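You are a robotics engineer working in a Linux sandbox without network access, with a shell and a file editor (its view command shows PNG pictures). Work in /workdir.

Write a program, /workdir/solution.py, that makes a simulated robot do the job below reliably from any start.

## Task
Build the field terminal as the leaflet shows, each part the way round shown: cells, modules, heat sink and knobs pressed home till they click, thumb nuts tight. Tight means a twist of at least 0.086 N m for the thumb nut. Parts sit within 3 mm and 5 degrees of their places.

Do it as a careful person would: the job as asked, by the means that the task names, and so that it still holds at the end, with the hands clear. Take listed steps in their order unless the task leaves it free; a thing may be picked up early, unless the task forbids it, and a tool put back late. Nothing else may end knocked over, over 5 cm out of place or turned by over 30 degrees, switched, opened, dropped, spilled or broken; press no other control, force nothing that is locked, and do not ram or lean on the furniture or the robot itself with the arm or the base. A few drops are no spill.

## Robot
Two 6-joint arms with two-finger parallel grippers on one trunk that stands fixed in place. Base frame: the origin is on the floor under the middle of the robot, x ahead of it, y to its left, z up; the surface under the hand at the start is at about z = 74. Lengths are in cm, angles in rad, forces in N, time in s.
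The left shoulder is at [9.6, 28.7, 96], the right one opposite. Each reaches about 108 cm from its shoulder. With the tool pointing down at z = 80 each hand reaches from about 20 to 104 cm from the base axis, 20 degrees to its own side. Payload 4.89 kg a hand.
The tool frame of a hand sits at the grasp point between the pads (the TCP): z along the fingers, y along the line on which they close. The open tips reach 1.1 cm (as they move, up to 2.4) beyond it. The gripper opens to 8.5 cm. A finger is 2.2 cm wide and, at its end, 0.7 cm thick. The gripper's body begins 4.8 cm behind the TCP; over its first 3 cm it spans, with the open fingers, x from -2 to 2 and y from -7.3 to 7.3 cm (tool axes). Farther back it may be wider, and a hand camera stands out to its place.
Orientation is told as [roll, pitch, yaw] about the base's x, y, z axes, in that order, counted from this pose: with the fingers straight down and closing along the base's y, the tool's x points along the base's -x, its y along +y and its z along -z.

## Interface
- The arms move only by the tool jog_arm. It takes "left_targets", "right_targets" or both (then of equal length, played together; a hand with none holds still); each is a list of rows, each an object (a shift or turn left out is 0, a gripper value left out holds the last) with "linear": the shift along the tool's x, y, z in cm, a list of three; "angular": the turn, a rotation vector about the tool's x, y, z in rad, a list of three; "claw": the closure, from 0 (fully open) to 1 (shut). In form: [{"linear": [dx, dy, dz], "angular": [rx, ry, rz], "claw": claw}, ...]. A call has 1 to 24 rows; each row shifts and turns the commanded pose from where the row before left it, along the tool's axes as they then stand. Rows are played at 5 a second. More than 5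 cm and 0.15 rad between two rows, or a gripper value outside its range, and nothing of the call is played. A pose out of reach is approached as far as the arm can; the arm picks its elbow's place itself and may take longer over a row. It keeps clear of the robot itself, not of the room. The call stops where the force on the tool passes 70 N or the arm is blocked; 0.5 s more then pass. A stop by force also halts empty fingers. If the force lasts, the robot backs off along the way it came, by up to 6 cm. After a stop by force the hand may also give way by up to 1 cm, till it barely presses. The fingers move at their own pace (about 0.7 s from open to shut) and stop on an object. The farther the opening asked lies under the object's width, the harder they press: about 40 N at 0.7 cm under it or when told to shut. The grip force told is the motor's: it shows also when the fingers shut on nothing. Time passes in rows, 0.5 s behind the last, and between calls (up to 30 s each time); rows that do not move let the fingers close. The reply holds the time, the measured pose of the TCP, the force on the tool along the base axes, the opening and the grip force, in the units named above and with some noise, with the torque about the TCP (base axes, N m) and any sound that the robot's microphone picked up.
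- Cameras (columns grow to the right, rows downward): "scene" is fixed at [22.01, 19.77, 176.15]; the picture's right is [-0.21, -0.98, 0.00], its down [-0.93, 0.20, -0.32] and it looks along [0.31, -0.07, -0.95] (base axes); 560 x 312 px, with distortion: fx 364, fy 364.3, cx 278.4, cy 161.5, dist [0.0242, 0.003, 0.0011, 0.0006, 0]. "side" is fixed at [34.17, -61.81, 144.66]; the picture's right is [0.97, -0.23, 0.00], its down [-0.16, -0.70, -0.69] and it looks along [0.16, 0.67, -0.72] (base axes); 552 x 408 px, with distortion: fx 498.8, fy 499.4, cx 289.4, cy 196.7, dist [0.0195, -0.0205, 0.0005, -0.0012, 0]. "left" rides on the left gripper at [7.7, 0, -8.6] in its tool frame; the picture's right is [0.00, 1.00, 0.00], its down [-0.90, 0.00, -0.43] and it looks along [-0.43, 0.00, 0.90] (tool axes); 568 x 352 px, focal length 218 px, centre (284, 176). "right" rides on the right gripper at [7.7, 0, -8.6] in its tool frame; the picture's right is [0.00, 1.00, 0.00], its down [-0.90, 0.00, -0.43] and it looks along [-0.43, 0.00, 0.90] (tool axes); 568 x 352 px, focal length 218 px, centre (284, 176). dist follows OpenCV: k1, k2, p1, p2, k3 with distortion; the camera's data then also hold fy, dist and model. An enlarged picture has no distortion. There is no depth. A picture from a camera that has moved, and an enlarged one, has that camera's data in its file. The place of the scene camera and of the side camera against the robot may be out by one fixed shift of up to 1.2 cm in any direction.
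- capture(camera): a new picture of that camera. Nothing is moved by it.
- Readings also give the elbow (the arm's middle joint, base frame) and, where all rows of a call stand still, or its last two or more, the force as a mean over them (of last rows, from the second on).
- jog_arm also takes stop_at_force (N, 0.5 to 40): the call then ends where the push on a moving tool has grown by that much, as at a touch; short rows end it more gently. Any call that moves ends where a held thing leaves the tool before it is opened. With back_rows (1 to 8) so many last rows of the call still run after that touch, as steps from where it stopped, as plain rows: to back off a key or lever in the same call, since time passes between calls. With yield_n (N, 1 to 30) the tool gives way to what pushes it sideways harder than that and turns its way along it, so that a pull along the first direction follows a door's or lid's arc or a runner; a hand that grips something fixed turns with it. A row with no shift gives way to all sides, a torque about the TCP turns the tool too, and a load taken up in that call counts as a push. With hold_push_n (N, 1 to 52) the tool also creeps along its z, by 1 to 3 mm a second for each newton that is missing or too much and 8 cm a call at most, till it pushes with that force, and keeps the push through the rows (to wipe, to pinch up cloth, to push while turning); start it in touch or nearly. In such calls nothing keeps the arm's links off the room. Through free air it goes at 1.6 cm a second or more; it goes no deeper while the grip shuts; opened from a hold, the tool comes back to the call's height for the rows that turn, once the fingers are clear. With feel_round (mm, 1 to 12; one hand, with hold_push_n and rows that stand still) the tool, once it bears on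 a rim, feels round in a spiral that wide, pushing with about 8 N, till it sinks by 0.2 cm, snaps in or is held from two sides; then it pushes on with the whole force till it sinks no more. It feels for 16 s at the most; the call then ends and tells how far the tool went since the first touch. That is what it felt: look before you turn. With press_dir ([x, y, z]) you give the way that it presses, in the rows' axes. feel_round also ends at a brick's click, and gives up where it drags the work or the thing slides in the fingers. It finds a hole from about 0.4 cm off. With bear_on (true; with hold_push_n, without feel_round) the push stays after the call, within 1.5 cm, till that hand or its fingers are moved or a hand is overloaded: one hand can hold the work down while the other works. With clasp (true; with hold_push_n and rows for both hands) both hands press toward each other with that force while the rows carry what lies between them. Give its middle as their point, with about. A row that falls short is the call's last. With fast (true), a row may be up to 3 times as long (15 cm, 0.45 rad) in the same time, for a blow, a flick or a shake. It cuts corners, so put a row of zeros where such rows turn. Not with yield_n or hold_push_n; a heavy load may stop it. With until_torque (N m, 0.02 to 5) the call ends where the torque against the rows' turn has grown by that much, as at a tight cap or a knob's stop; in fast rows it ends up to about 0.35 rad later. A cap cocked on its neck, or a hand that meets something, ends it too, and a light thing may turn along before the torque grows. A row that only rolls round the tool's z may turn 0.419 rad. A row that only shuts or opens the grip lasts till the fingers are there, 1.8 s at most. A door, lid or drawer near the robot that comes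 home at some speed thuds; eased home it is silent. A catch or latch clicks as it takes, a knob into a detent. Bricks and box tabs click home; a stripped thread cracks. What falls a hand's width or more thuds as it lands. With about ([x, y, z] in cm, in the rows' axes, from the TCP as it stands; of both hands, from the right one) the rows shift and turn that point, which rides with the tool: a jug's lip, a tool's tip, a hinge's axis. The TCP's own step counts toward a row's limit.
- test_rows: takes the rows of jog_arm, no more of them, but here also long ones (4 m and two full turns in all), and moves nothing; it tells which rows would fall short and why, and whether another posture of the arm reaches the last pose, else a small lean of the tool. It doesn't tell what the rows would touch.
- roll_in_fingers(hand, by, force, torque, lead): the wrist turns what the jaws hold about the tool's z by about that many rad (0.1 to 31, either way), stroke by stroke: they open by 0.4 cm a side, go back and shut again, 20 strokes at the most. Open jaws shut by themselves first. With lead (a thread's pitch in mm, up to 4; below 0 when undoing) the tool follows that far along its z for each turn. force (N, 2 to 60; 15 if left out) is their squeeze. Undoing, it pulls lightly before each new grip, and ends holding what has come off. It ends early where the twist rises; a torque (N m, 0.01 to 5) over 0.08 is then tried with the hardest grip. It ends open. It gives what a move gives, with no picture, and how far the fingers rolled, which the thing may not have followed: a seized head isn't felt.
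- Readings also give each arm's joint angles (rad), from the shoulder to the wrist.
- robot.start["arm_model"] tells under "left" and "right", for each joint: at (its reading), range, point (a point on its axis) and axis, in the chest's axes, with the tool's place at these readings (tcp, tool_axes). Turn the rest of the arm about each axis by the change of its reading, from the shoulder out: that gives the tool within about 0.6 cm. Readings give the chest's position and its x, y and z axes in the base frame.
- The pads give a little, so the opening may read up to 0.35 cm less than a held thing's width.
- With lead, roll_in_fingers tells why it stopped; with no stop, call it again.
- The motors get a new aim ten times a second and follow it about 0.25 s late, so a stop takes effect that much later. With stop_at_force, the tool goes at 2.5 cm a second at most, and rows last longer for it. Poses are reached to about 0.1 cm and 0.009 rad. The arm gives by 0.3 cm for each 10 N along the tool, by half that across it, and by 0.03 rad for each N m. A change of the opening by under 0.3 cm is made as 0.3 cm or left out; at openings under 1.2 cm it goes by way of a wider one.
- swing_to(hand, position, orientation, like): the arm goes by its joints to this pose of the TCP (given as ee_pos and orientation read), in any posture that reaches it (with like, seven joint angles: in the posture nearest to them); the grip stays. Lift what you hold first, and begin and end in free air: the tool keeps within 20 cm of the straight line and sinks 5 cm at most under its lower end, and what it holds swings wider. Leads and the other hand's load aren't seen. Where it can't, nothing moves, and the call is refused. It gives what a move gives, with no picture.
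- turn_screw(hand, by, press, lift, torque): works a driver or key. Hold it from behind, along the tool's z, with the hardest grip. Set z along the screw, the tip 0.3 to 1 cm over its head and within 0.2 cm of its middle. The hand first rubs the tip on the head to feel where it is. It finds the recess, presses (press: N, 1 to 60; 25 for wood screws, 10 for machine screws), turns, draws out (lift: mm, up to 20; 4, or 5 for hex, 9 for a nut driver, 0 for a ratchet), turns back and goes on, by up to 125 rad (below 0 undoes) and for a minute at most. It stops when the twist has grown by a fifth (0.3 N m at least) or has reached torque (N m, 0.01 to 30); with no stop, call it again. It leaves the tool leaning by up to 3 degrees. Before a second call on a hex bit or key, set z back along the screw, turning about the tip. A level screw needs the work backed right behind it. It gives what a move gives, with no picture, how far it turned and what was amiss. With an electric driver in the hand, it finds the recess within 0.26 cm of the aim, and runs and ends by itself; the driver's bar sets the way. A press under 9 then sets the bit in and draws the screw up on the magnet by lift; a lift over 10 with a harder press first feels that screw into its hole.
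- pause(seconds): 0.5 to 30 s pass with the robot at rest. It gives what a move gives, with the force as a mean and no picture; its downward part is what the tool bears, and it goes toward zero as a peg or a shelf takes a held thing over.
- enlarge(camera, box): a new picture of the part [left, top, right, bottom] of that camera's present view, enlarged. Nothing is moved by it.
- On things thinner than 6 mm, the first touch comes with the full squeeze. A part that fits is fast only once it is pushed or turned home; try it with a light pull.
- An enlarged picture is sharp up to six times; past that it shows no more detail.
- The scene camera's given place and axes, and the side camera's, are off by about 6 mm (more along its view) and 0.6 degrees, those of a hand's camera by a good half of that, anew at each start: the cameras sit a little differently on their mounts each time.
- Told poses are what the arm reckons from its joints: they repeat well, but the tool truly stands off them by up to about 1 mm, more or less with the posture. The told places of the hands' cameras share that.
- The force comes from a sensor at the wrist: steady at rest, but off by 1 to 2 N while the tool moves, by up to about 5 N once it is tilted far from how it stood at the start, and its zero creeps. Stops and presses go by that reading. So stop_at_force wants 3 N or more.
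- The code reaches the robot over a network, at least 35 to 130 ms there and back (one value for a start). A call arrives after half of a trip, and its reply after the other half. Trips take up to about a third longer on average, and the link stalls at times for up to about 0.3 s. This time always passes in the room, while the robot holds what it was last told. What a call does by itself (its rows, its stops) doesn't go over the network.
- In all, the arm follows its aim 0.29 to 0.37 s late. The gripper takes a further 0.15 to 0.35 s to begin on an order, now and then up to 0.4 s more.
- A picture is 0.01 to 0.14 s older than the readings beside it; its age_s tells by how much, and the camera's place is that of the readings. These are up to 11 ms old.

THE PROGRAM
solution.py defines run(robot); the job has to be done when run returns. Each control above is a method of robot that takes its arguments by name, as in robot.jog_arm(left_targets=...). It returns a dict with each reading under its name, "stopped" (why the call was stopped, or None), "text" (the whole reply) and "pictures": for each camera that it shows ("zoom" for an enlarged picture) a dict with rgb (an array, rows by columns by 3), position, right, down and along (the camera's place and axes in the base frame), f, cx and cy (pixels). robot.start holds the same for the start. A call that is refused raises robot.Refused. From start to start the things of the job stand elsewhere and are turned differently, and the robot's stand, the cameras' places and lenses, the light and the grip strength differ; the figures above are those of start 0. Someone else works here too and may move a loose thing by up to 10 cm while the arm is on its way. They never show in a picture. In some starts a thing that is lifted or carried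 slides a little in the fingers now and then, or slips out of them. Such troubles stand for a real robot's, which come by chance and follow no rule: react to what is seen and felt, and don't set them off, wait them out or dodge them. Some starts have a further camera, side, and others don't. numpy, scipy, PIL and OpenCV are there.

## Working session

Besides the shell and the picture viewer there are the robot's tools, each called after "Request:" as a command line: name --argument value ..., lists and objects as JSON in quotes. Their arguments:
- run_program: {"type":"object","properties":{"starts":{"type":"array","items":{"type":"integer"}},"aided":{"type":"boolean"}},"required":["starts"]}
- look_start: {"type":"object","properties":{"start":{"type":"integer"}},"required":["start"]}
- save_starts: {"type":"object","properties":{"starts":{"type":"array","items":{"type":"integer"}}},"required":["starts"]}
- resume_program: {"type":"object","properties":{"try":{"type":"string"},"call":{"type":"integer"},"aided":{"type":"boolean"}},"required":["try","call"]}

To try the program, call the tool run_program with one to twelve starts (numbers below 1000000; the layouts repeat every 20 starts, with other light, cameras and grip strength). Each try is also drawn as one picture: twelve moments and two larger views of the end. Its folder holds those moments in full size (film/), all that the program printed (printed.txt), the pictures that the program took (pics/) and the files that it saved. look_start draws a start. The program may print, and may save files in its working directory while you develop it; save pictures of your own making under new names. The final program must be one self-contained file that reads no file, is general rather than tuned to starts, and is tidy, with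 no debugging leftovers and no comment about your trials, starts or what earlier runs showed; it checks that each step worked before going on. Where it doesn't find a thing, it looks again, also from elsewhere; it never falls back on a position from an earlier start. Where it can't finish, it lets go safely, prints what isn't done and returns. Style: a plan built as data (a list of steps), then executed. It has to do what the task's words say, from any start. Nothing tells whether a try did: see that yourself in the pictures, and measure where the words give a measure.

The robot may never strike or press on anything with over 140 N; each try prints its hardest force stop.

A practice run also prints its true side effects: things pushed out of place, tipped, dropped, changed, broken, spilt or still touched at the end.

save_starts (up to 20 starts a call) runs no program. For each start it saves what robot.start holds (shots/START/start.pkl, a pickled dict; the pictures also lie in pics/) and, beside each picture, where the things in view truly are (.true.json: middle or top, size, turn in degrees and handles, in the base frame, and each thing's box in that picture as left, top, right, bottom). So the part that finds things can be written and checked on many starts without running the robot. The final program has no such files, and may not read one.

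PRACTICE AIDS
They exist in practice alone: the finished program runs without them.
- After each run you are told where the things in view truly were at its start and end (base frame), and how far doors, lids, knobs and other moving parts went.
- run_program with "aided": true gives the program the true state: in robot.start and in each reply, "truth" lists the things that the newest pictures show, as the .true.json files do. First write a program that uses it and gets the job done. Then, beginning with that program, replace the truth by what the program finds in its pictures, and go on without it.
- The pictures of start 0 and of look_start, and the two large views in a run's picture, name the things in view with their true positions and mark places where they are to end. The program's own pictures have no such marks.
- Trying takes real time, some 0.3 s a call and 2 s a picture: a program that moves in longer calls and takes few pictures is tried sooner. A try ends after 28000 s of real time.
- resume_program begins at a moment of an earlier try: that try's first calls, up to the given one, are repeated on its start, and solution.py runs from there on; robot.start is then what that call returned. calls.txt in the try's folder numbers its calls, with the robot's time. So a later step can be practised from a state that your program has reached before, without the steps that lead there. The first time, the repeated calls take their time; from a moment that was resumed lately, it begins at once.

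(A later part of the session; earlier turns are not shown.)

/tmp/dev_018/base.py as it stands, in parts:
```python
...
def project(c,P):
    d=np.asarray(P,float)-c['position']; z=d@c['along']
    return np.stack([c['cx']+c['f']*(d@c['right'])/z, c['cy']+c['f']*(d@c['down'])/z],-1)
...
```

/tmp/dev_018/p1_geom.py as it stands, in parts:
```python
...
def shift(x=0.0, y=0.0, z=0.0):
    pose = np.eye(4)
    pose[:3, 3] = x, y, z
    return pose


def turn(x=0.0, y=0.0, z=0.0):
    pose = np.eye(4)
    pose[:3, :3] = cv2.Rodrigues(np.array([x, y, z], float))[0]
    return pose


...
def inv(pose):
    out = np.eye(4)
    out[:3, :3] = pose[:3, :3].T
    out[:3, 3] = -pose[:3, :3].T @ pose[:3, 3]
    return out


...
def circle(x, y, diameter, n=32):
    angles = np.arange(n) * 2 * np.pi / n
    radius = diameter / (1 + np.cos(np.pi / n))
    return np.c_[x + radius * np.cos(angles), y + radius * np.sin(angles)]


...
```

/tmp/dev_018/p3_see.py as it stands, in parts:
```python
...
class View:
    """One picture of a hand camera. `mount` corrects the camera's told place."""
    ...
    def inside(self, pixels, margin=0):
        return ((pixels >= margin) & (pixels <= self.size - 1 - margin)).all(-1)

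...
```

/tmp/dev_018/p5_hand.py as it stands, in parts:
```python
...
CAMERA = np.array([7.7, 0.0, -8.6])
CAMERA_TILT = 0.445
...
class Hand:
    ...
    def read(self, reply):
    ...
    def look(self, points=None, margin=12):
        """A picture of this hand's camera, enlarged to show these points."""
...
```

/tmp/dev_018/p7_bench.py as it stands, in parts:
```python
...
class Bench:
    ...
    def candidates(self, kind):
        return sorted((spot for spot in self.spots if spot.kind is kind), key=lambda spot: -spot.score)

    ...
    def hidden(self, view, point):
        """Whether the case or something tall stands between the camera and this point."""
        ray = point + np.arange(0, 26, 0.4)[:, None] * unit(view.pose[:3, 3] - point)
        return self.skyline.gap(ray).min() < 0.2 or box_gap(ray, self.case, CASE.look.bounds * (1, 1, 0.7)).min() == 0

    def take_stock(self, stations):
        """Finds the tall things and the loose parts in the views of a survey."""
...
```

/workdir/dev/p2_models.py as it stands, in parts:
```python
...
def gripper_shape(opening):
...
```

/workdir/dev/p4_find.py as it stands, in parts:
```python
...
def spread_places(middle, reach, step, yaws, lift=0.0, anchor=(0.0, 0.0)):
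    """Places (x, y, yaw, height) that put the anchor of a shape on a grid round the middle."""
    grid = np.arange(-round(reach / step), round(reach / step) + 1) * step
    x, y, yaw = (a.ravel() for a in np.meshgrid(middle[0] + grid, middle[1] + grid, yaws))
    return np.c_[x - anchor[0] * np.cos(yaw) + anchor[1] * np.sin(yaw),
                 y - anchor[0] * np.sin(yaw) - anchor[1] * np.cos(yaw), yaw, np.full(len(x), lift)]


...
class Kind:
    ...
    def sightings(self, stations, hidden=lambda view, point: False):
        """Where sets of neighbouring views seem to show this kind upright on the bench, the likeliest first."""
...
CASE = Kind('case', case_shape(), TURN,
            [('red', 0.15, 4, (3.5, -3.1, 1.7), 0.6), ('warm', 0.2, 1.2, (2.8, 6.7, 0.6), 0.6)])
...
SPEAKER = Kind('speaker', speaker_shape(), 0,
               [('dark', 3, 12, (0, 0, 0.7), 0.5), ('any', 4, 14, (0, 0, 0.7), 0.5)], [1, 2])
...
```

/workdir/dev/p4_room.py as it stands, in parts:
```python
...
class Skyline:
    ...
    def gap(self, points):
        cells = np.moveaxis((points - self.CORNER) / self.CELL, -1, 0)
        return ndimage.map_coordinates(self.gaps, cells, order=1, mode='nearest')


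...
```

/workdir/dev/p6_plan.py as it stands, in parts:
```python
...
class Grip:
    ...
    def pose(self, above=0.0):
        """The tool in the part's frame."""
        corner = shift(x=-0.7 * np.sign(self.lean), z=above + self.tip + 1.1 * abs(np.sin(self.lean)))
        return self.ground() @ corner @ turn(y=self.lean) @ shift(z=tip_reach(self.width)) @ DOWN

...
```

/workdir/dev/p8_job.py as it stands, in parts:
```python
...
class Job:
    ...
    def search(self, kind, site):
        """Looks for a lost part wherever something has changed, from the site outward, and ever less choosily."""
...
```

Request:
run_program --starts '[41,36,39,42,46,48,55,57,58,63]'

```text
start 41: the program ran to its end; ended at 2236 s after 856 calls; force stops 0; side effects: none; picture: runs/019_start41/film.png
truly, at the start (base frame, cm): terminal case middle [66.6, 2.6, 76.6], turned -90.0 degrees; round speaker middle [51.9, -1.2, 74.6], turned 65.0 degrees; keyboard unit middle [75.8, -23.0, 74.5], turned -178.0 degrees; display unit middle [77.2, -9.3, 74.4], turned 175.0 degrees; face plate middle [68.5, 18.0, 75.5], turned -90.0 degrees; battery cell middle [52.1, -28.9, 74.9], turned -48.0 degrees; battery cell middle [57.9, -18.1, 74.9], turned -39.0 degrees; processor module middle [92.7, -28.9, 74.5], turned -4.0 degrees; heat sink middle [49.7, -8.3, 74.6], turned 49.0 degrees; radio module middle [80.7, 13.7, 74.5], turned -74.0 degrees; thumb nut middle [51.7, 7.8, 74.5], turned 12.0 degrees; thumb nut middle [53.9, 11.7, 74.5], turned 155.0 degrees; thumb nut middle [81.5, 20.4, 74.5], turned -87.0 degrees; thumb nut middle [68.1, 28.9, 74.5], turned 102.0 degrees; encoder knob middle [63.9, 31.5, 74.7], turned -9.0 degrees; encoder knob middle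 [51.7, 16.8, 74.7], turned 51.0 degrees
truly, at the end (base frame, cm): terminal case middle [66.6, 2.4, 76.6], turned -91.0 degrees; round speaker middle [66.9, 2.4, 75.2], turned 49.0 degrees; keyboard unit middle [62.5, 2.4, 77.2], turned -91.0 degrees; display unit middle [70.7, 2.3, 77.1], turned -91.0 degrees; face plate middle [66.7, 2.3, 77.9], turned -91.0 degrees; battery cell middle [60.4, 2.5, 75.6], turned -91.0 degrees; battery cell middle [63.5, 2.4, 75.6], turned -91.0 degrees; processor module middle [71.4, 4.6, 75.1], turned -91.0 degrees; heat sink middle [71.4, 4.3, 76.0], turned -1.0 degrees; radio module middle [71.3, -0.5, 75.1], turned -92.0 degrees; thumb nut middle [58.7, -3.0, 78.8], turned -43.0 degrees; thumb nut middle [74.4, 7.7, 78.8], turned 175.0 degrees; thumb nut middle [58.9, 7.9, 78.8], turned -123.0 degrees; thumb nut middle [74.2, -3.2, 78.8], turned 57.0 degrees; encoder knob middle [66.5, -1.7, 79.0], turned -9.0 degrees; encoder knob middle [66.6, 6.5, 79.0], turned 82.0 degrees
Fitting the processor module: the right arm was stopped: stopped in row 14 (right hand): the held thing left the tool; the commanded pose is now the measured one.
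Fitting the back cell: the right arm was stopped: stopped in row 8 (right hand): the held thing left the tool; the commanded pose is now the measured one.
Fitting the face plate: the left arm was stopped: stopped in row 6 (left hand): the held thing left the tool; the commanded pose is now the measured one.
Fitting the thumb nut 1: the left arm was stopped: stopped in row 6 (left hand): the held thing left the tool; the commanded pose is now the measured one.
The terminal is built.

start 36: the program ran to its end; ended at 1615 s after 597 calls; force stops 0; side effects: none; picture: runs/019_start36/film.png
truly, at the start (base frame, cm): terminal case middle [64.2, 2.4, 76.6], turned -83.0 degrees; round speaker middle [77.6, -15.5, 74.6], turned 85.0 degrees; keyboard unit middle [47.4, 9.8, 74.5], turned 90.0 degrees; display unit middle [51.0, -14.1, 74.4], turned 24.0 degrees; face plate middle [62.1, 19.9, 75.5], turned -90.0 degrees; battery cell middle [87.5, -27.9, 74.9], turned -18.0 degrees; battery cell middle [64.1, -34.9, 74.9], turned 127.0 degrees; processor module middle [71.4, -18.8, 74.5], turned -14.0 degrees; heat sink middle [69.7, -12.6, 74.6], turned 174.0 degrees; radio module middle [54.1, -36.1, 74.5], turned 124.0 degrees; thumb nut middle [68.9, 37.9, 74.5], turned 95.0 degrees; thumb nut middle [78.9, 16.8, 74.5], turned 13.0 degrees; thumb nut middle [87.8, 24.7, 74.5], turned 53.0 degrees; thumb nut middle [75.6, 27.8, 74.5], turned 41.0 degrees; encoder knob middle [44.5, 23.6, 74.7], turned -161.0 degrees; encoder knob middle [62.1, 31.8, 74.7], turned 36.0 degrees
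truly, at the end (base frame, cm): terminal case middle [64.1, 2.5, 76.6], turned -83.0 degrees; round speaker middle [64.4, 2.6, 75.2], turned 12.0 degrees; keyboard unit middle [60.1, 2.0, 77.2], turned -83.0 degrees; display unit middle [68.2, 2.9, 77.1], turned 97.0 degrees; face plate middle [64.1, 2.5, 77.9], turned -83.0 degrees; battery cell middle [61.0, 2.1, 75.6], turned -83.0 degrees; battery cell middle [57.9, 1.7, 75.6], turned -84.0 degrees; processor module middle [68.6, 5.3, 75.1], turned -84.0 degrees; heat sink middle [68.6, 5.0, 76.0], turned 97.0 degrees; radio module middle [69.2, 0.3, 75.1], turned -83.0 degrees; thumb nut middle [57.0, -3.9, 78.8], turned 23.0 degrees; thumb nut middle [72.4, -2.0, 78.8], turned -28.0 degrees; thumb nut middle [71.1, 8.8, 78.8], turned 43.0 degrees; thumb nut middle [55.7, 7.0, 78.8], turned -23.0 degrees; encoder knob middle [64.6, -1.6, 79.0], turned -174.0 degrees; encoder knob middle [63.6, 6.5, 79.0], turned 9.0 degrees
The terminal is built.

start 39: the program ran to its end; ended at 1619 s after 592 calls; force stops 0; side effects: none; picture: runs/019_start39/film.png
truly, at the start (base frame, cm): terminal case middle [66.9, 1.8, 76.6], turned -96.0 degrees; round speaker middle [43.6, -0.2, 74.6], turned 47.0 degrees; keyboard unit middle [61.5, -13.2, 74.5], turned 126.0 degrees; display unit middle [58.9, -35.1, 74.4], turned -2.0 degrees; face plate middle [59.3, 22.2, 75.5], turned -98.0 degrees; battery cell middle [47.3, -13.3, 74.9], turned 16.0 degrees; battery cell middle [50.6, 9.7, 74.9], turned 88.0 degrees; processor module middle [86.6, -27.9, 74.5], turned -4.0 degrees; heat sink middle [69.9, -22.7, 74.6], turned 59.0 degrees; radio module middle [71.2, -14.6, 74.5], turned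 177.0 degrees; thumb nut middle [65.0, 40.5, 74.5], turned 145.0 degrees; thumb nut middle [55.1, 6.0, 74.5], turned -7.0 degrees; thumb nut middle [81.9, 29.1, 74.5], turned 56.0 degrees; thumb nut middle [65.2, 35.7, 74.5], turned 161.0 degrees; encoder knob middle [79.8, 22.1, 74.7], turned -91.0 degrees; encoder knob middle [79.4, 9.7, 74.7], turned 6.0 degrees
truly, at the end (base frame, cm): terminal case middle [66.9, 2.1, 76.6], turned -97.0 degrees; round speaker middle [67.1, 2.1, 75.2], turned 11.0 degrees; keyboard unit middle [62.8, 2.6, 77.2], turned -97.0 degrees; display unit middle [71.0, 1.6, 77.1], turned 83.0 degrees; face plate middle [66.9, 2.1, 77.9], turned -97.0 degrees; battery cell middle [63.8, 2.5, 75.6], turned -97.0 degrees; battery cell middle [60.7, 2.9, 75.6], turned -96.0 degrees; processor module middle [71.9, 3.8, 75.1], turned -97.0 degrees; heat sink middle [71.9, 3.5, 76.0], turned 83.0 degrees; radio module middle [71.3, -1.2, 75.1], turned -97.0 degrees; thumb nut middle [58.5, -2.4, 78.8], turned 106.0 degrees; thumb nut middle [59.8, 8.4, 78.8], turned -23.0 degrees; thumb nut middle [73.9, -4.2, 78.8], turned 20.0 degrees; thumb nut middle [75.2, 6.6, 78.8], turned 30.0 degrees; encoder knob middle [67.3, 6.2, 79.0], turned -81.0 degrees; encoder knob middle [66.4, -2.0, 79.0], turned -49.0 degrees
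The terminal is built.

start 42: the program ran to its end; ended at 1586 s after 582 calls; force stops 0; side effects: none; picture: runs/019_start42/film.png
truly, at the start (base frame, cm): terminal case middle [65.4, 7.7, 76.6], turned -91.0 degrees; round speaker middle [78.4, 1.3, 74.6], turned 39.0 degrees; keyboard unit middle [57.0, -6.9, 74.5], turned -89.0 degrees; display unit middle [66.8, -8.0, 74.4], turned -66.0 degrees; face plate middle [67.0, 23.9, 75.5], turned -83.0 degrees; battery cell middle [77.5, -15.2, 74.9], turned 87.0 degrees; battery cell middle [41.8, -23.2, 74.9], turned -4.0 degrees; processor module middle [44.3, -3.7, 74.5], turned -77.0 degrees; heat sink middle [78.2, -7.0, 74.6], turned 127.0 degrees; radio module middle [75.3, -22.3, 74.5], turned 4.0 degrees; thumb nut middle [51.9, 25.0, 74.5], turned -37.0 degrees; thumb nut middle [50.4, 20.0, 74.5], turned 53.0 degrees; thumb nut middle [73.6, 34.1, 74.5], turned 93.0 degrees; thumb nut middle [78.2, 34.1, 74.5], turned -123.0 degrees; encoder knob middle [77.8, 8.8, 74.7], turned -12.0 degrees; encoder knob middle [44.1, 10.8, 74.7], turned -141.0 degrees
truly, at the end (base frame, cm): terminal case middle [65.1, 8.0, 76.6], turned -91.0 degrees; round speaker middle [65.4, 8.0, 75.2], turned 37.0 degrees; keyboard unit middle [61.0, 8.1, 77.2], turned -92.0 degrees; display unit middle [69.3, 7.9, 77.1], turned 88.0 degrees; face plate middle [65.2, 8.0, 77.9], turned -91.0 degrees; battery cell middle [58.9, 8.1, 75.6], turned -92.0 degrees; processor module middle [70.0, 10.2, 75.1], turned -91.0 degrees; heat sink middle [70.0, 9.9, 76.0], turned 89.0 degrees; radio module middle [69.9, 5.1, 75.1], turned -92.0 degrees; thumb nut middle [72.7, 2.3, 78.8], turned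 -168.0 degrees; thumb nut middle [57.5, 13.6, 78.8], turned 43.0 degrees; thumb nut middle [73.0, 13.2, 78.8], turned 64.0 degrees; thumb nut middle [57.2, 2.7, 78.8], turned -169.0 degrees; encoder knob middle [65.0, 3.9, 79.0], turned -48.0 degrees; encoder knob middle [65.2, 12.1, 79.0], turned -114.0 degrees; yellow plug middle [53.8, -45.0, 74.6], turned 90.0 degrees
The terminal is built.

start 46: the program ran to its end; ended at 1587 s after 573 calls; force stops 0; side effects: none; picture: runs/019_start46/film.png
truly, at the start (base frame, cm): terminal case middle [56.5, 1.7, 76.6], turned -84.0 degrees; round speaker middle [47.0, -36.2, 74.6], turned -1.0 degrees; keyboard unit middle [35.5, -14.0, 74.5], turned 81.0 degrees; display unit middle [58.3, -15.5, 74.4], turned 26.0 degrees; face plate middle [62.4, 18.7, 75.5], turned -100.0 degrees; battery cell middle [73.0, -5.5, 74.9], turned 179.0 degrees; battery cell middle [48.8, -17.0, 74.9], turned -100.0 degrees; processor module middle [65.8, -24.8, 74.5], turned 16.0 degrees; heat sink middle [70.7, -10.8, 74.6], turned -35.0 degrees; radio module middle [69.3, -19.2, 74.5], turned 102.0 degrees; thumb nut middle [78.0, 30.6, 74.5], turned 107.0 degrees; thumb nut middle [75.0, 6.9, 74.5], turned -170.0 degrees; thumb nut middle [55.6, 34.1, 74.5], turned -59.0 degrees; thumb nut middle [76.3, 0.5, 74.5], turned -171.0 degrees; encoder knob middle [49.0, 14.1, 74.7], turned 24.0 degrees; encoder knob middle [42.1, 26.9, 74.7], turned -127.0 degrees
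truly, at the end (base frame, cm): terminal case middle [56.4, 1.7, 76.6], turned -83.0 degrees; round speaker middle [56.7, 1.8, 75.2], turned 20.0 degrees; keyboard unit middle [52.4, 1.3, 77.2], turned -83.0 degrees; display unit middle [60.5, 2.2, 77.1], turned 97.0 degrees; face plate middle [56.5, 1.7, 77.9], turned -83.0 degrees; battery cell middle [50.3, 1.0, 75.6], turned -83.0 degrees; battery cell middle [53.4, 1.4, 75.6], turned -83.0 degrees; processor module middle [60.9, 4.6, 75.1], turned -83.0 degrees; heat sink middle [61.0, 4.3, 76.0], turned 7.0 degrees; radio module middle [61.5, -0.5, 75.1], turned -83.0 degrees; thumb nut middle [64.8, -2.8, 78.8], turned 91.0 degrees; thumb nut middle [48.1, 6.2, 78.8], turned 147.0 degrees; thumb nut middle [63.5, 8.1, 78.8], turned -165.0 degrees; thumb nut middle [49.4, -4.6, 78.8], turned 138.0 degrees; encoder knob middle [56.9, -2.3, 79.0], turned 76.0 degrees; encoder knob middle [56.0, 5.8, 79.0], turned -147.0 degrees
The terminal is built.

start 48: the program ran to its end; ended at 1674 s after 610 calls; force stops 0; side effects: none; picture: runs/019_start48/film.png
truly, at the start (base frame, cm): terminal case middle [63.5, -4.5, 76.6], turned -90.0 degrees; round speaker middle [66.7, -32.6, 74.6], turned -56.0 degrees; keyboard unit middle [44.0, -8.3, 74.5], turned -154.0 degrees; display unit middle [62.9, -21.1, 74.4], turned -108.0 degrees; face plate middle [71.7, 14.7, 75.5], turned -91.0 degrees; battery cell middle [42.7, -33.0, 74.9], turned 138.0 degrees; battery cell middle [77.8, -30.8, 74.9], turned -148.0 degrees; processor module middle [63.4, -40.4, 74.5], turned -134.0 degrees; heat sink middle [42.5, -20.7, 74.6], turned -54.0 degrees; radio module middle [88.3,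 -30.2, 74.5], turned 92.0 degrees; thumb nut middle [53.0, 19.2, 74.5], turned 67.0 degrees; thumb nut middle [60.3, 28.5, 74.5], turned 65.0 degrees; thumb nut middle [79.0, 1.0, 74.5], turned -71.0 degrees; thumb nut middle [45.0, 9.3, 74.5], turned 101.0 degrees; encoder knob middle [75.8, -12.8, 74.7], turned 31.0 degrees; encoder knob middle [72.5, -21.9, 74.7], turned -15.0 degrees
truly, at the end (base frame, cm): terminal case middle [63.3, -4.5, 76.6], turned -90.0 degrees; round speaker middle [63.6, -4.5, 75.2], turned -27.0 degrees; keyboard unit middle [59.2, -4.5, 77.2], turned -91.0 degrees; display unit middle [67.5, -4.6, 77.1], turned -91.0 degrees; face plate middle [63.4, -4.5, 77.9], turned -90.0 degrees; battery cell middle [57.1, -4.5, 75.6], turned -90.0 degrees; battery cell middle [60.2, -4.5, 75.6], turned -90.0 degrees; processor module middle [68.2, -2.3, 75.1], turned -90.0 degrees; heat sink middle [68.2, -2.6, 76.0], turned -90.0 degrees; thumb nut middle [71.1, 0.9, 78.8], turned 18.0 degrees; thumb nut middle [55.6, 1.0, 78.8], turned 55.0 degrees; thumb nut middle [71.0, -10.0, 78.8], turned -82.0 degrees; thumb nut middle [55.5, -9.9, 78.8], turned 70.0 degrees; encoder knob middle [63.4, -0.4, 79.0], turned 92.0 degrees; encoder knob middle [63.3, -8.6, 79.0], turned 7.0 degrees; yellow plug middle [53.8, -55.0, 74.6], turned 90.0 degrees
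Fitting the heat sink: the right arm was stopped: stopped in row 6 (right hand): the held thing left the tool; the commanded pose is now the measured one.
The terminal is built.

start 55: the program ran to its end; ended at 1444 s after 325 calls; force stops 0; side effects: none; picture: runs/019_start55/film.png
truly, at the start (base frame, cm): terminal case middle [69.5, -3.1, 76.6], turned -97.0 degrees; round speaker middle [86.2, -29.7, 74.6], turned -39.0 degrees; keyboard unit middle [52.4, -2.4, 74.5], turned -67.0 degrees; display unit middle [78.4, -19.2, 74.4], turned 92.0 degrees; face plate middle [66.2, 15.1, 75.5], turned -91.0 degrees; battery cell middle [64.8, -19.8, 74.9], turned -48.0 degrees; battery cell middle [82.7, 0.6, 74.9], turned -104.0 degrees; processor module middle [79.0, -30.8, 74.5], turned 164.0 degrees; heat sink middle [88.9, -35.0, 74.6], turned 120.0 degrees; radio module middle [73.1, -39.5, 74.5], turned 146.0 degrees; thumb nut middle [53.7, 14.4, 74.5], turned -40.0 degrees; thumb nut middle [66.2, 28.3, 74.5], turned -170.0 degrees; thumb nut middle [89.5, 19.1, 74.5], turned 127.0 degrees; thumb nut middle [79.6, 11.5, 74.5], turned 15.0 degrees; encoder knob middle [82.5, 26.6, 74.7], turned -34.0 degrees; encoder knob middle [76.1, 26.3, 74.7], turned 41.0 degrees
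truly, at the end (base frame, cm): terminal case middle [69.5, -3.1, 76.6], turned -97.0 degrees; round speaker middle [86.2, -29.7, 74.6], turned -39.0 degrees; keyboard unit middle [52.4, -2.4, 74.5], turned -67.0 degrees; display unit middle [78.4, -19.2, 74.4], turned 92.0 degrees; face plate middle [66.2, 15.1, 75.5], turned -91.0 degrees; battery cell middle [64.8, -19.8, 74.9], turned -48.0 degrees; battery cell middle [82.7, 0.6, 74.9], turned -104.0 degrees; processor module middle [79.0, -30.8, 74.5], turned 164.0 degrees; heat sink middle [88.9, -35.0, 74.6], turned 120.0 degrees; radio module middle [64.1, -42.1, 74.5], turned 148.0 degrees; thumb nut middle [53.7, 14.4, 74.5], turned -40.0 degrees; thumb nut middle [66.2, 28.3, 74.5], turned -170.0 degrees; thumb nut middle [89.5, 19.1, 74.5], turned 127.0 degrees; thumb nut middle [79.6, 11.5, 74.5], turned 15.0 degrees; encoder knob middle [82.5, 26.6, 74.7], turned -34.0 degrees; encoder knob middle [76.1, 26.3, 74.7], turned 41.0 degrees
Fitting the radio module: the right arm was stopped: stopped in row 9 (right hand): the force on the tool changed by as much as was asked; the commanded pose now lies on the row's line, as far along as the tool got.
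Fitting the radio module: the right arm was stopped: stopped in row 9 (right hand): the force on the tool changed by as much as was asked; the commanded pose now lies on the row's line, as far along as the tool got.
Fitting the radio module: the right arm was stopped: stopped in row 10 (right hand): the force on the tool changed by as much as was asked; the commanded pose now lies on the row's line, as far along as the tool got.
Fitting the radio module: the right arm was stopped: stopped in row 8 (right hand): the force on the tool changed by as much as was asked; the commanded pose now lies on the row's line, as far along as the tool got.
Fitting the radio module: the right arm was stopped: stopped in row 9 (right hand): the force on the tool changed by as much as was asked; the commanded pose now lies on the row's line, as far along as the tool got.
Fitting the radio module: the right arm was stopped: stopped in row 9 (right hand): the force on the tool changed by as much as was asked; the commanded pose now lies on the row's line, as far along as the tool got.
Fitting the radio module: the right arm was stopped: stopped in row 9 (right hand): the force on the tool changed by as much as was asked; the commanded pose now lies on the row's line, as far along as the tool got.
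Fitting the radio module: the right arm was stopped: stopped in row 9 (right hand): the force on the tool changed by as much as was asked; the commanded pose now lies on the row's line, as far along as the tool got.
Fitting the radio module: the right arm was stopped: stopped in row 13 (right hand): the force on the tool changed by as much as was asked; the commanded pose now lies on the row's line, as far along as the tool got.
Stopped: the radio module could not be fitted.
Not done: radio module, processor module, front cell, back cell, speaker, heat sink, display, keyboard, face plate, knob 1, knob 2, thumb nut 1, thumb nut 2, thumb nut 3, thumb nut 4

start 57: the program ran to its end; ended at 1583 s after 589 calls; force stops 0; side effects: none; picture: runs/019_start57/film.png
truly, at the start (base frame, cm): terminal case middle [66.7, 0.9, 76.6], turned -79.0 degrees; round speaker middle [53.9, -10.8, 74.6], turned 35.0 degrees; keyboard unit middle [75.5, -11.9, 74.5], turned -178.0 degrees; display unit middle [46.0, -18.8, 74.4], turned 112.0 degrees; face plate middle [65.2, 20.8, 75.5], turned -81.0 degrees; battery cell middle [67.0, -12.2, 74.9], turned 86.0 degrees; battery cell middle [56.8, -34.9, 74.9], turned 9.0 degrees; processor module middle [59.7, -12.9, 74.5], turned 161.0 degrees; heat sink middle [80.1, 3.4, 74.6], turned 71.0 degrees; radio module middle [77.8, -24.1, 74.5], turned -15.0 degrees; thumb nut middle [80.5, 22.7, 74.5], turned 162.0 degrees; thumb nut middle [92.5, 26.0, 74.5], turned 151.0 degrees; thumb nut middle [45.5, 15.8, 74.5], turned 25.0 degrees; thumb nut middle [83.9, 28.0, 74.5], turned 53.0 degrees; encoder knob middle [66.6, 33.2, 74.7], turned -5.0 degrees; encoder knob middle [40.1, 23.5, 74.7],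 turned 127.0 degrees
truly, at the end (base frame, cm): terminal case middle [66.5, 1.3, 76.6], turned -78.0 degrees; round speaker middle [66.8, 1.3, 75.2], turned 20.0 degrees; keyboard unit middle [62.5, 0.5, 77.2], turned -79.0 degrees; display unit middle [70.6, 2.1, 77.1], turned -78.0 degrees; face plate middle [66.6, 1.3, 77.9], turned -78.0 degrees; battery cell middle [63.5, 0.7, 75.6], turned -78.0 degrees; battery cell middle [60.4, 0.0, 75.6], turned -78.0 degrees; processor module middle [70.8, 4.5, 75.1], turned -79.0 degrees; heat sink middle [70.8, 4.2, 76.0], turned 102.0 degrees; radio module middle [71.8, -0.5, 75.1], turned -78.0 degrees; thumb nut middle [75.2, -2.5, 78.8], turned 125.0 degrees; thumb nut middle [60.0, -5.6, 78.8], turned 156.0 degrees; thumb nut middle [73.0, 8.2, 78.8], turned -9.0 degrees; thumb nut middle [57.8, 5.1, 78.8], turned 119.0 degrees; encoder knob middle [65.7, 5.3, 79.0], turned -29.0 degrees; encoder knob middle [67.3, -2.7, 79.0], turned 125.0 degrees
The terminal is built.

start 58: the program ran to its end; ended at 1816 s after 657 calls; force stops 0; side effects: none; picture: runs/019_start58/film.png
truly, at the start (base frame, cm): terminal case middle [55.7, -3.6, 76.6], turned 91.0 degrees; round speaker middle [70.2, -16.8, 74.6], turned -148.0 degrees; keyboard unit middle [49.9, -19.4, 74.5], turned 48.0 degrees; display unit middle [71.3, 3.2, 74.4], turned 108.0 degrees; face plate middle [55.9, 14.1, 75.5], turned -89.0 degrees; battery cell middle [43.6, -34.5, 74.9], turned -28.0 degrees; battery cell middle [38.9, -14.7, 74.9], turned 2.0 degrees; processor module middle [63.3, -34.7, 74.5], turned -131.0 degrees; heat sink middle [50.9, -41.6, 74.6], turned 178.0 degrees; radio module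 middle [66.2, -27.2, 74.5], turned 152.0 degrees; thumb nut middle [71.8, 24.8, 74.5], turned -99.0 degrees; thumb nut middle [32.2, 2.5, 74.5], turned -141.0 degrees; thumb nut middle [67.6, 12.1, 74.5], turned 162.0 degrees; thumb nut middle [42.1, 15.8, 74.5], turned -172.0 degrees; encoder knob middle [59.9, -20.7, 74.7], turned 36.0 degrees; encoder knob middle [68.0, -7.3, 74.7], turned 60.0 degrees
truly, at the end (base frame, cm): terminal case middle [55.5, -3.7, 76.6], turned 90.0 degrees; round speaker middle [55.2, -3.7, 75.2], turned -148.0 degrees; keyboard unit middle [59.6, -3.7, 77.2], turned 90.0 degrees; display unit middle [51.4, -3.7, 77.1], turned 90.0 degrees; face plate middle [55.5, -3.8, 77.9], turned 90.0 degrees; battery cell middle [61.7, -3.7, 75.6], turned 89.0 degrees; battery cell middle [58.6, -3.7, 75.6], turned 90.0 degrees; processor module middle [50.7, -6.0, 75.1], turned 89.0 degrees; heat sink middle [50.7, -5.7, 76.0], turned 180.0 degrees; radio module middle [50.7, -0.9, 75.1], turned 89.0 degrees; thumb nut middle [47.8, 1.8, 78.8], turned -157.0 degrees; thumb nut middle [47.7, -9.1, 78.8], turned 170.0 degrees; thumb nut middle [63.2, -9.2, 78.8], turned 131.0 degrees; thumb nut middle [63.3, 1.7, 78.8], turned 145.0 degrees; encoder knob middle [55.5, 0.4, 79.0], turned 52.0 degrees; encoder knob middle [55.5, -7.8, 79.0], turned 94.0 degrees
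Fitting the thumb nut 2: the left arm was stopped: stopped in row 7 (left hand): the held thing left the tool; the commanded pose is now the measured one.
The terminal is built.

start 63: the program ran to its end; ended at 586 s after 350 calls; force stops 0; side effects: none; picture: runs/019_start63/film.png
truly, at the start (base frame, cm): terminal case middle [59.1, 5.5, 76.6], turned -86.0 degrees; round speaker middle [87.2, -21.9, 74.6], turned -148.0 degrees; keyboard unit middle [57.3, -9.8, 74.5], turned -94.0 degrees; display unit middle [39.8, -8.3, 74.4], turned 67.0 degrees; face plate middle [61.2, 27.8, 75.5], turned -80.0 degrees; battery cell middle [69.1, -17.3, 74.9], turned 67.0 degrees; battery cell middle [39.5, 14.2, 74.9], turned 56.0 degrees; processor module middle [30.9, -9.0, 74.5], turned 86.0 degrees; heat sink middle [62.7, -25.5, 74.6], turned 109.0 degrees; radio module middle [42.8, -23.2, 74.5], turned 165.0 degrees; thumb nut middle [62.1, 47.0, 74.5], turned -155.0 degrees; thumb nut middle [48.5, 37.8, 74.5], turned 44.0 degrees; thumb nut middle [39.6, 28.9, 74.5], turned -20.0 degrees; thumb nut middle [73.8, 28.3, 74.5], turned 133.0 degrees; encoder knob middle [44.0, 24.3, 74.7], turned -148.0 degrees; encoder knob middle [73.5, 4.2, 74.7], turned 109.0 degrees
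truly, at the end (base frame, cm): terminal case middle [59.2, 5.5, 76.6], turned -86.0 degrees; round speaker middle [87.2, -21.9, 74.6], turned -148.0 degrees; keyboard unit middle [57.3, -9.8, 74.5], turned -94.0 degrees; display unit middle [39.8, -8.3, 74.4], turned 67.0 degrees; face plate middle [61.2, 27.8, 75.5], turned -80.0 degrees; battery cell middle [56.2, 5.3, 75.6], turned -86.0 degrees; battery cell middle [53.1, 5.1, 75.6], turned -86.0 degrees; processor module middle [63.9, 8.1, 75.1], turned -86.0 degrees; heat sink middle [62.7, -25.5, 74.6], turned 109.0 degrees; radio module middle [64.2, 3.0, 75.1], turned -86.0 degrees; thumb nut middle [62.1, 47.0, 74.5], turned -155.0 degrees; thumb nut middle [48.5, 37.8, 74.5], turned 44.0 degrees; thumb nut middle [39.6, 28.9, 74.5], turned -20.0 degrees; thumb nut middle [73.8, 28.3, 74.5], turned 133.0 degrees; encoder knob middle [44.0, 24.3, 74.7], turned -148.0 degrees; encoder knob middle [73.5, 4.2, 74.7], turned 109.0 degrees
Stopped: the speaker is out of reach.
Not done: speaker, heat sink, display, keyboard, face plate, knob 1, knob 2, thumb nut 1, thumb nut 2, thumb nut 3, thumb nut 4
```

View /workdir/runs/019_start55/film.png

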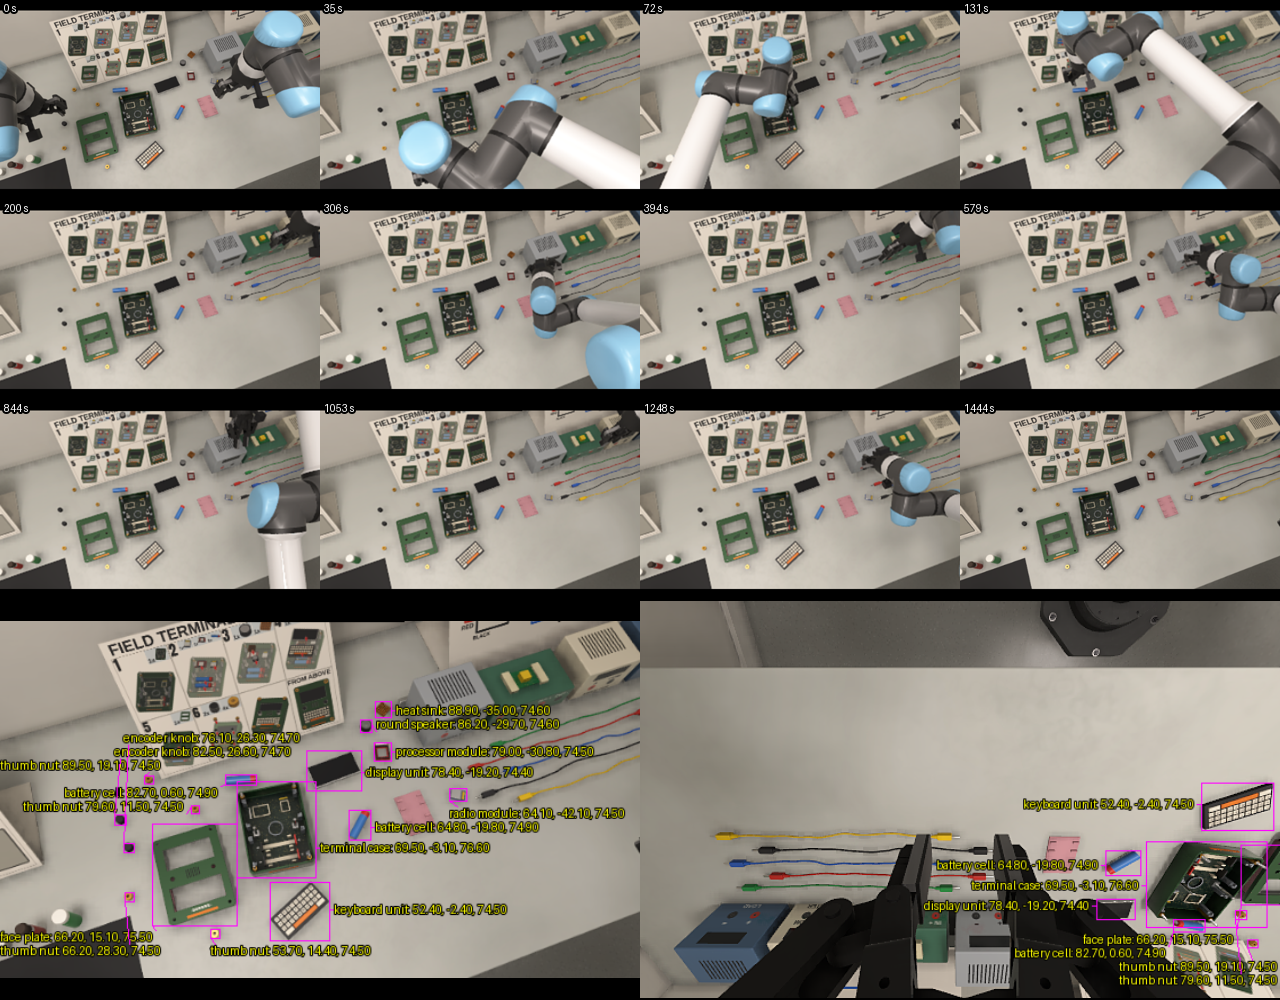

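```bash
cd /workdir; ls runs/019_start55 runs/019_start55/film; ls runs/019_start55/pics | wc -l;  sed -n 84,125p runs/019_start55/calls.txt | cut -c1-200
```

```text
runs/019_start55:
calls.txt
film
film.png
pics
printed.txt
solution.py

runs/019_start55/film:
00_0s.png
01_35s.png
02_72s.png
03_131s.png
04_200s.png
05_306s.png
06_394s.png
07_579s.png
08_844s.png
09_1053s.png
10_1248s.png
11_1444s.png
272
84 131.9 s jog_arm
85 131.9 s enlarge
86 135.5 s jog_arm
87 135.5 s capture
88 135.9 s enlarge
89 138.1 s jog_arm
90 141.9 s jog_arm
91 144.2 s jog_arm
92 144.3 s enlarge
93 147.0 s jog_arm
94 149.1 s jog_arm
95 149.2 s capture
96 149.4 s enlarge
97 152.5 s jog_arm
98 152.6 s enlarge
99 155.1 s jog_arm
100 155.1 s enlarge
101 157.6 s jog_arm
102 157.7 s enlarge
103 175.3 s jog_arm
104 184.8 s jog_arm
105 184.9 s enlarge
106 191.9 s jog_arm
107 192.0 s enlarge
108 200.3 s jog_arm
109 200.3 s enlarge
110 216.6 s jog_arm
111 219.5 s jog_arm
112 228.9 s jog_arm
113 229.0 s enlarge
114 236.1 s jog_arm
115 236.1 s enlarge
116 244.4 s jog_arm
117 244.5 s enlarge
118 262.4 s jog_arm
119 272.6 s jog_arm
120 272.6 s enlarge
121 279.7 s jog_arm
122 279.8 s enlarge
123 288.1 s jog_arm
124 288.1 s enlarge
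125 306.1 s jog_arm
```

```bash
cd /workdir; ls runs/019_start55/pics | grep png | sed -n 44,62p | tr '\n' ' '; cat > /tmp/pp.py <<'E'
import sys,glob,cv2,numpy as np,json
run=sys.argv[1]; ims=[]
for n in sys.argv[2:]:
    f=sorted(glob.glob(f'/workdir/runs/{run}/pics/{int(n):03d}_*.png'))[0]; im=cv2.resize(cv2.imread(f),(568,352)); cv2.putText(im,n,(5,20),0,.7,(0,255,255),2); ims.append(im)
if len(ims)%2: ims.append(ims[0]*0)
cv2.imwrite('/tmp/a.jpg',np.vstack([np.hstack(ims[i:i+2]) for i in range(0,len(ims),2)]))
E
cat runs/019_start55/pics/$(ls runs/019_start55/pics | grep json | sed -n 50p)
```

```text
103_zoom.png 105_right.png 106_zoom.png 111_zoom.png 115_right.png 116_zoom.png 118_zoom.png 121_zoom.png 123_zoom.png 128_zoom.png 130_zoom.png 133_zoom.png 139_zoom.png 141_zoom.png 144_zoom.png 148_zoom.png 151_zoom.png 153_zoom.png 158_zoom.png {"position": [69.11, -39.4, 115.99], "right": [0.0043, 1.0, -0.0006], "down": [0.8874, -0.0036, 0.4609], "along": [0.4609, -0.0026, -0.8874], "f": 1277.8, "cx": 281.1, "cy": 673.7, "age_s": 0.027}
```

```bash
cd /workdir; python3 /tmp/pp.py 019_start55 105 106 115 116 118 121 128 130
```

```text
(no output)
```

View /tmp/a.jpg

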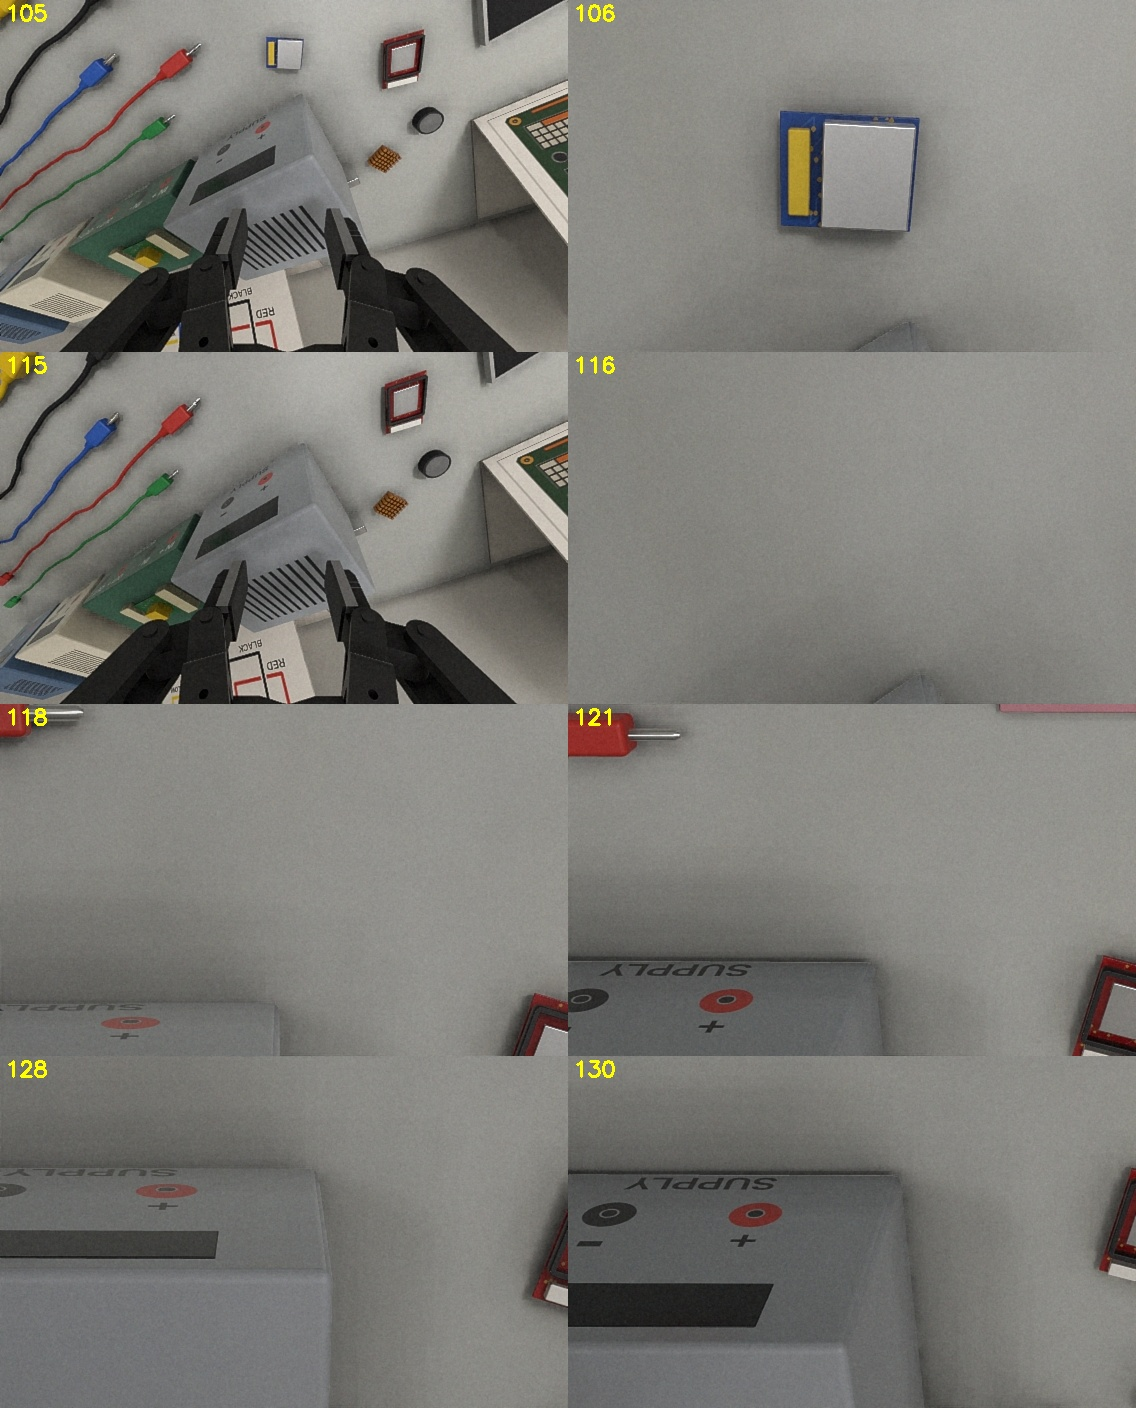

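```bash
cd /workdir; awk '$1>=200{printf "%s:%s ",$1,substr($4,1,1)}' runs/019_start63/calls.txt; echo; ls runs/019_start63/pics | grep png | tail -75 | sed 's/.png//' | tr '\n' ' '
```

```text
200:j 201:j 202:j 203:j 204:j 205:j 206:e 207:e 208:j 209:e 210:j 211:e 212:j 213:e 214:j 215:e 216:j 217:j 218:e 219:j 220:e 221:j 222:e 223:j 224:e 225:j 226:e 227:j 228:e 229:j 230:e 231:j 232:e 233:j 234:e 235:j 236:j 237:e 238:j 239:e 240:j 241:e 242:j 243:e 244:j 245:e 246:j 247:e 248:j 249:e 250:j 251:e 252:j 253:e 254:j 255:e 256:j 257:e 258:j 259:e 260:j 261:e 262:j 263:e 264:j 265:e 266:j 267:e 268:j 269:e 270:j 271:e 272:j 273:e 274:j 275:e 276:j 277:e 278:j 279:j 280:e 281:j 282:e 283:j 284:e 285:j 286:e 287:j 288:e 289:j 290:e 291:j 292:e 293:j 294:e 295:j 296:e 297:j 298:j 299:e 300:j 301:e 302:j 303:e 304:j 305:j 306:e 307:j 308:e 309:j 310:e 311:j 312:j 313:e 314:j 315:e 316:j 317:e 318:j 319:e 320:j 321:e 322:j 323:e 324:j 325:e 326:j 327:e 328:j 329:e 330:j 331:e 332:j 333:e 334:j 335:e 336:j 337:e 338:j 339:e 340:j 341:e 342:j 343:e 344:j 345:e 346:j 347:e 348:j 349:e 350:j 
217_zoom 219_zoom 224_zoom 227_zoom 228_zoom 242_zoom 243_zoom 245_zoom 247_zoom 249_zoom 251_zoom 255_zoom 257_zoom 259_zoom 261_zoom 263_zoom 265_zoom 268_zoom 270_zoom 272_zoom 275_zoom 277_zoom 279_zoom 282_zoom 284_zoom 286_zoom 288_zoom 290_zoom 292_zoom 294_zoom 296_zoom 298_zoom 300_zoom 302_zoom 304_zoom 306_zoom 309_zoom 311_zoom 313_zoom 315_zoom 317_zoom 320_zoom 322_zoom 324_zoom 326_zoom 328_zoom 330_zoom 333_zoom 335_zoom 337_zoom 340_zoom 342_zoom 344_zoom 348_zoom 350_zoom 352_zoom 355_zoom 357_zoom 359_zoom 361_zoom 364_zoom 366_zoom 368_zoom 370_zoom 372_zoom 374_zoom 376_zoom 378_zoom 380_zoom 383_zoom 385_zoom 387_zoom 389_zoom 391_zoom 393_zoom 
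```

View /workdir/runs/019_start63/film.png

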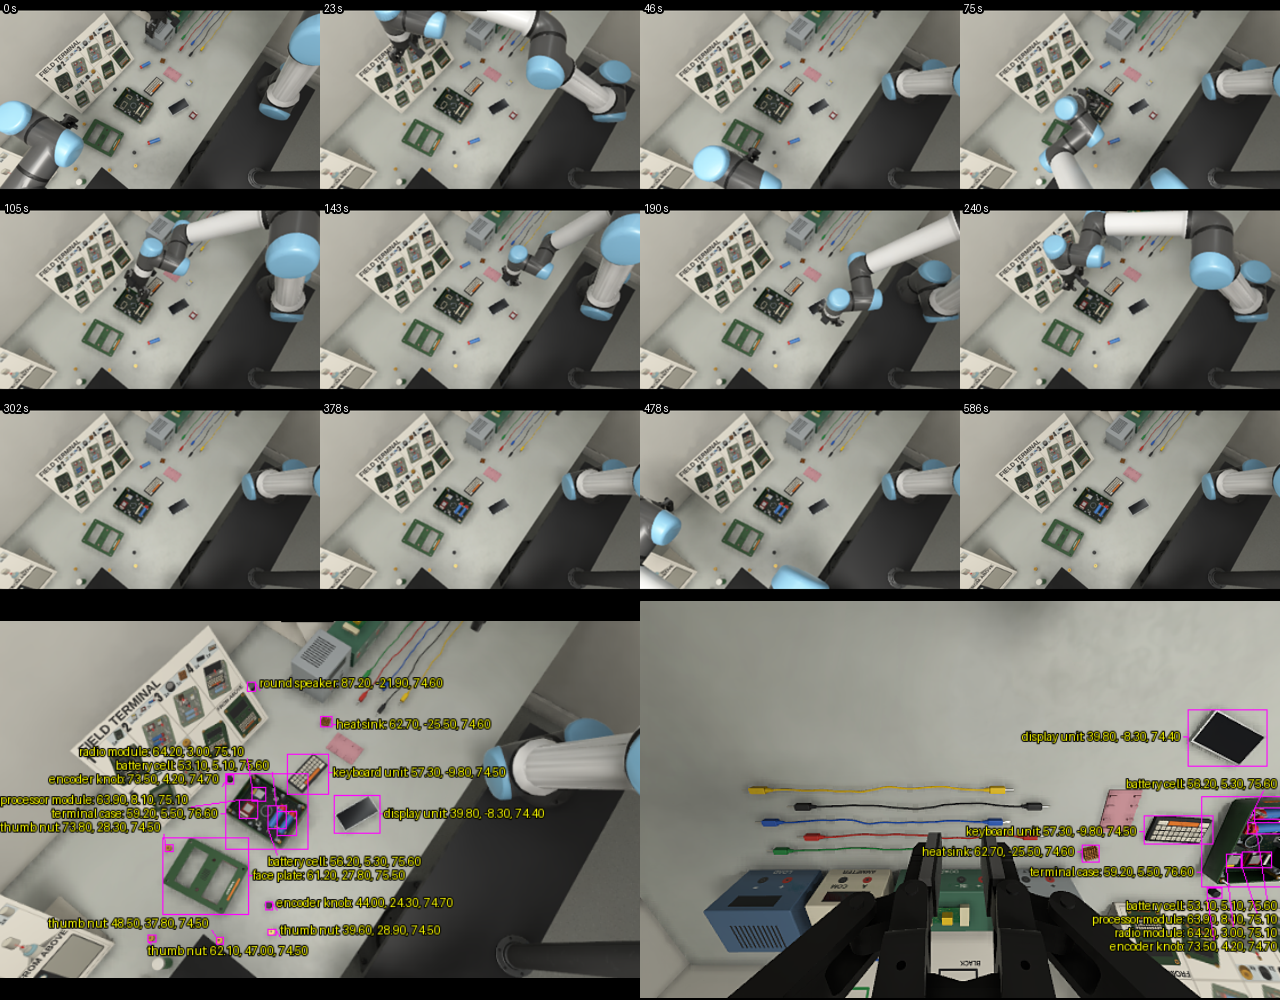

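```bash
cd /workdir; cat > /tmp/sv.py <<'E'
import sys,glob,json
for f in sorted(glob.glob('/workdir/dev/p[1-8]_*.py')): exec(compile(open(f).read(),f,'exec'))
np.set_printoptions(precision=2,suppress=True,linewidth=170)
def load(f):
    p=json.load(open(f[:-3]+'json')); p['rgb']=cv2.imread(f)[:,:,::-1].copy(); v=View(p,np.eye(4),[])
    tool=v.told@inv(shift(*CAMERA)@turn(y=-CAMERA_TILT)@turn(z=np.pi/2)); v.clutter=[(gripper_shape(8.5),tool)]; return v
def survey(run):
    F=[f for f in sorted(glob.glob(f'/workdir/runs/{run}/pics/*_zoom.png'))][:27]
    V=[load(f) for f in F]; return [V[i:i+3] for i in range(0,27,3)]
E
cat > /tmp/y1.py <<'E'
exec(open('/tmp/sv.py').read())
st=survey('019_start63'); b=Bench(); b.case=CASE.sightings(st)[0].pose; b.take_stock(st)
print([(round(float(s.score),2),*s.pose[:2,3].round(1)) for s in b.candidates(SPEAKER)])
print([(round(float(s.score),2),*s.pose[:2,3].round(1).tolist()) for s in SPEAKER.sightings(st)][:6])
P=np.array([87.2,-21.9,74.7]); ims=[]
for i,vs in enumerate(st):
  for v in vs:
    if v.inside(v.project(P[None]))[0]:
        print(i,v.pose[:3,3],b.hidden(v,P),SPEAKER.look.search([v],spread_places(P,.5,.3,[0]))[0])
        im=v.rgb[:,:,::-1].copy(); cv2.circle(im,tuple(v.project(P[None])[0].astype(int)),20,(255,0,255),1); ims.append(im)
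print(b.skyline.gap(P+np.arange(0,20,2)[:,None]*(0,0,1)))
g=b.skyline.gaps; top=(g==0).sum(2)*.7; im=cv2.resize(cv2.applyColorMap((top*8).clip(0,255).astype(np.uint8),cv2.COLORMAP_JET),(568,352),interpolation=0)
cv2.circle(im,(int((P[1]+80)/.7/230*568),int((P[0]-10)/.7/160*352)),3,(255,255,255),1)
cv2.imwrite('/tmp/a.jpg',np.vstack([np.hstack([ims[0],ims[3]]),np.hstack([ims[-1],im])]))
E
python3 /tmp/y1.py
```

```text
[(0.72, np.float64(88.2), np.float64(-21.8)), (0.64, np.float64(71.2), np.float64(29.9)), (0.63, np.float64(70.3), np.float64(6.4)), (0.61, np.float64(69.8), np.float64(21.1)), (0.53, np.float64(43.9), np.float64(-21.8))]
[(0.72, 88.2, -21.8), (0.72, 43.9, 24.2), (0.71, 43.9, -21.8), (0.67, 39.8, -12.2), (0.65, 70.7, -38.1), (0.65, 56.4, 26.5)]
2 [ 69.09 -28.   116.05] False 0.7221918553942358
2 [ 65.05 -25.98 116.07] False 0.7395488550436523
2 [ 67.05 -31.38 116.01] False 0.715311690805307
3 [ 69.1    5.03 116.05] True 0.6360942568902713
3 [ 65.1    6.96 116.01] True 0.6459432483807523
3 [ 67.12   1.54 116.02] True 0.7218713585520602
[2.8  2.8  2.8  2.8  2.8  2.8  2.8  2.8  2.8  3.03]
```

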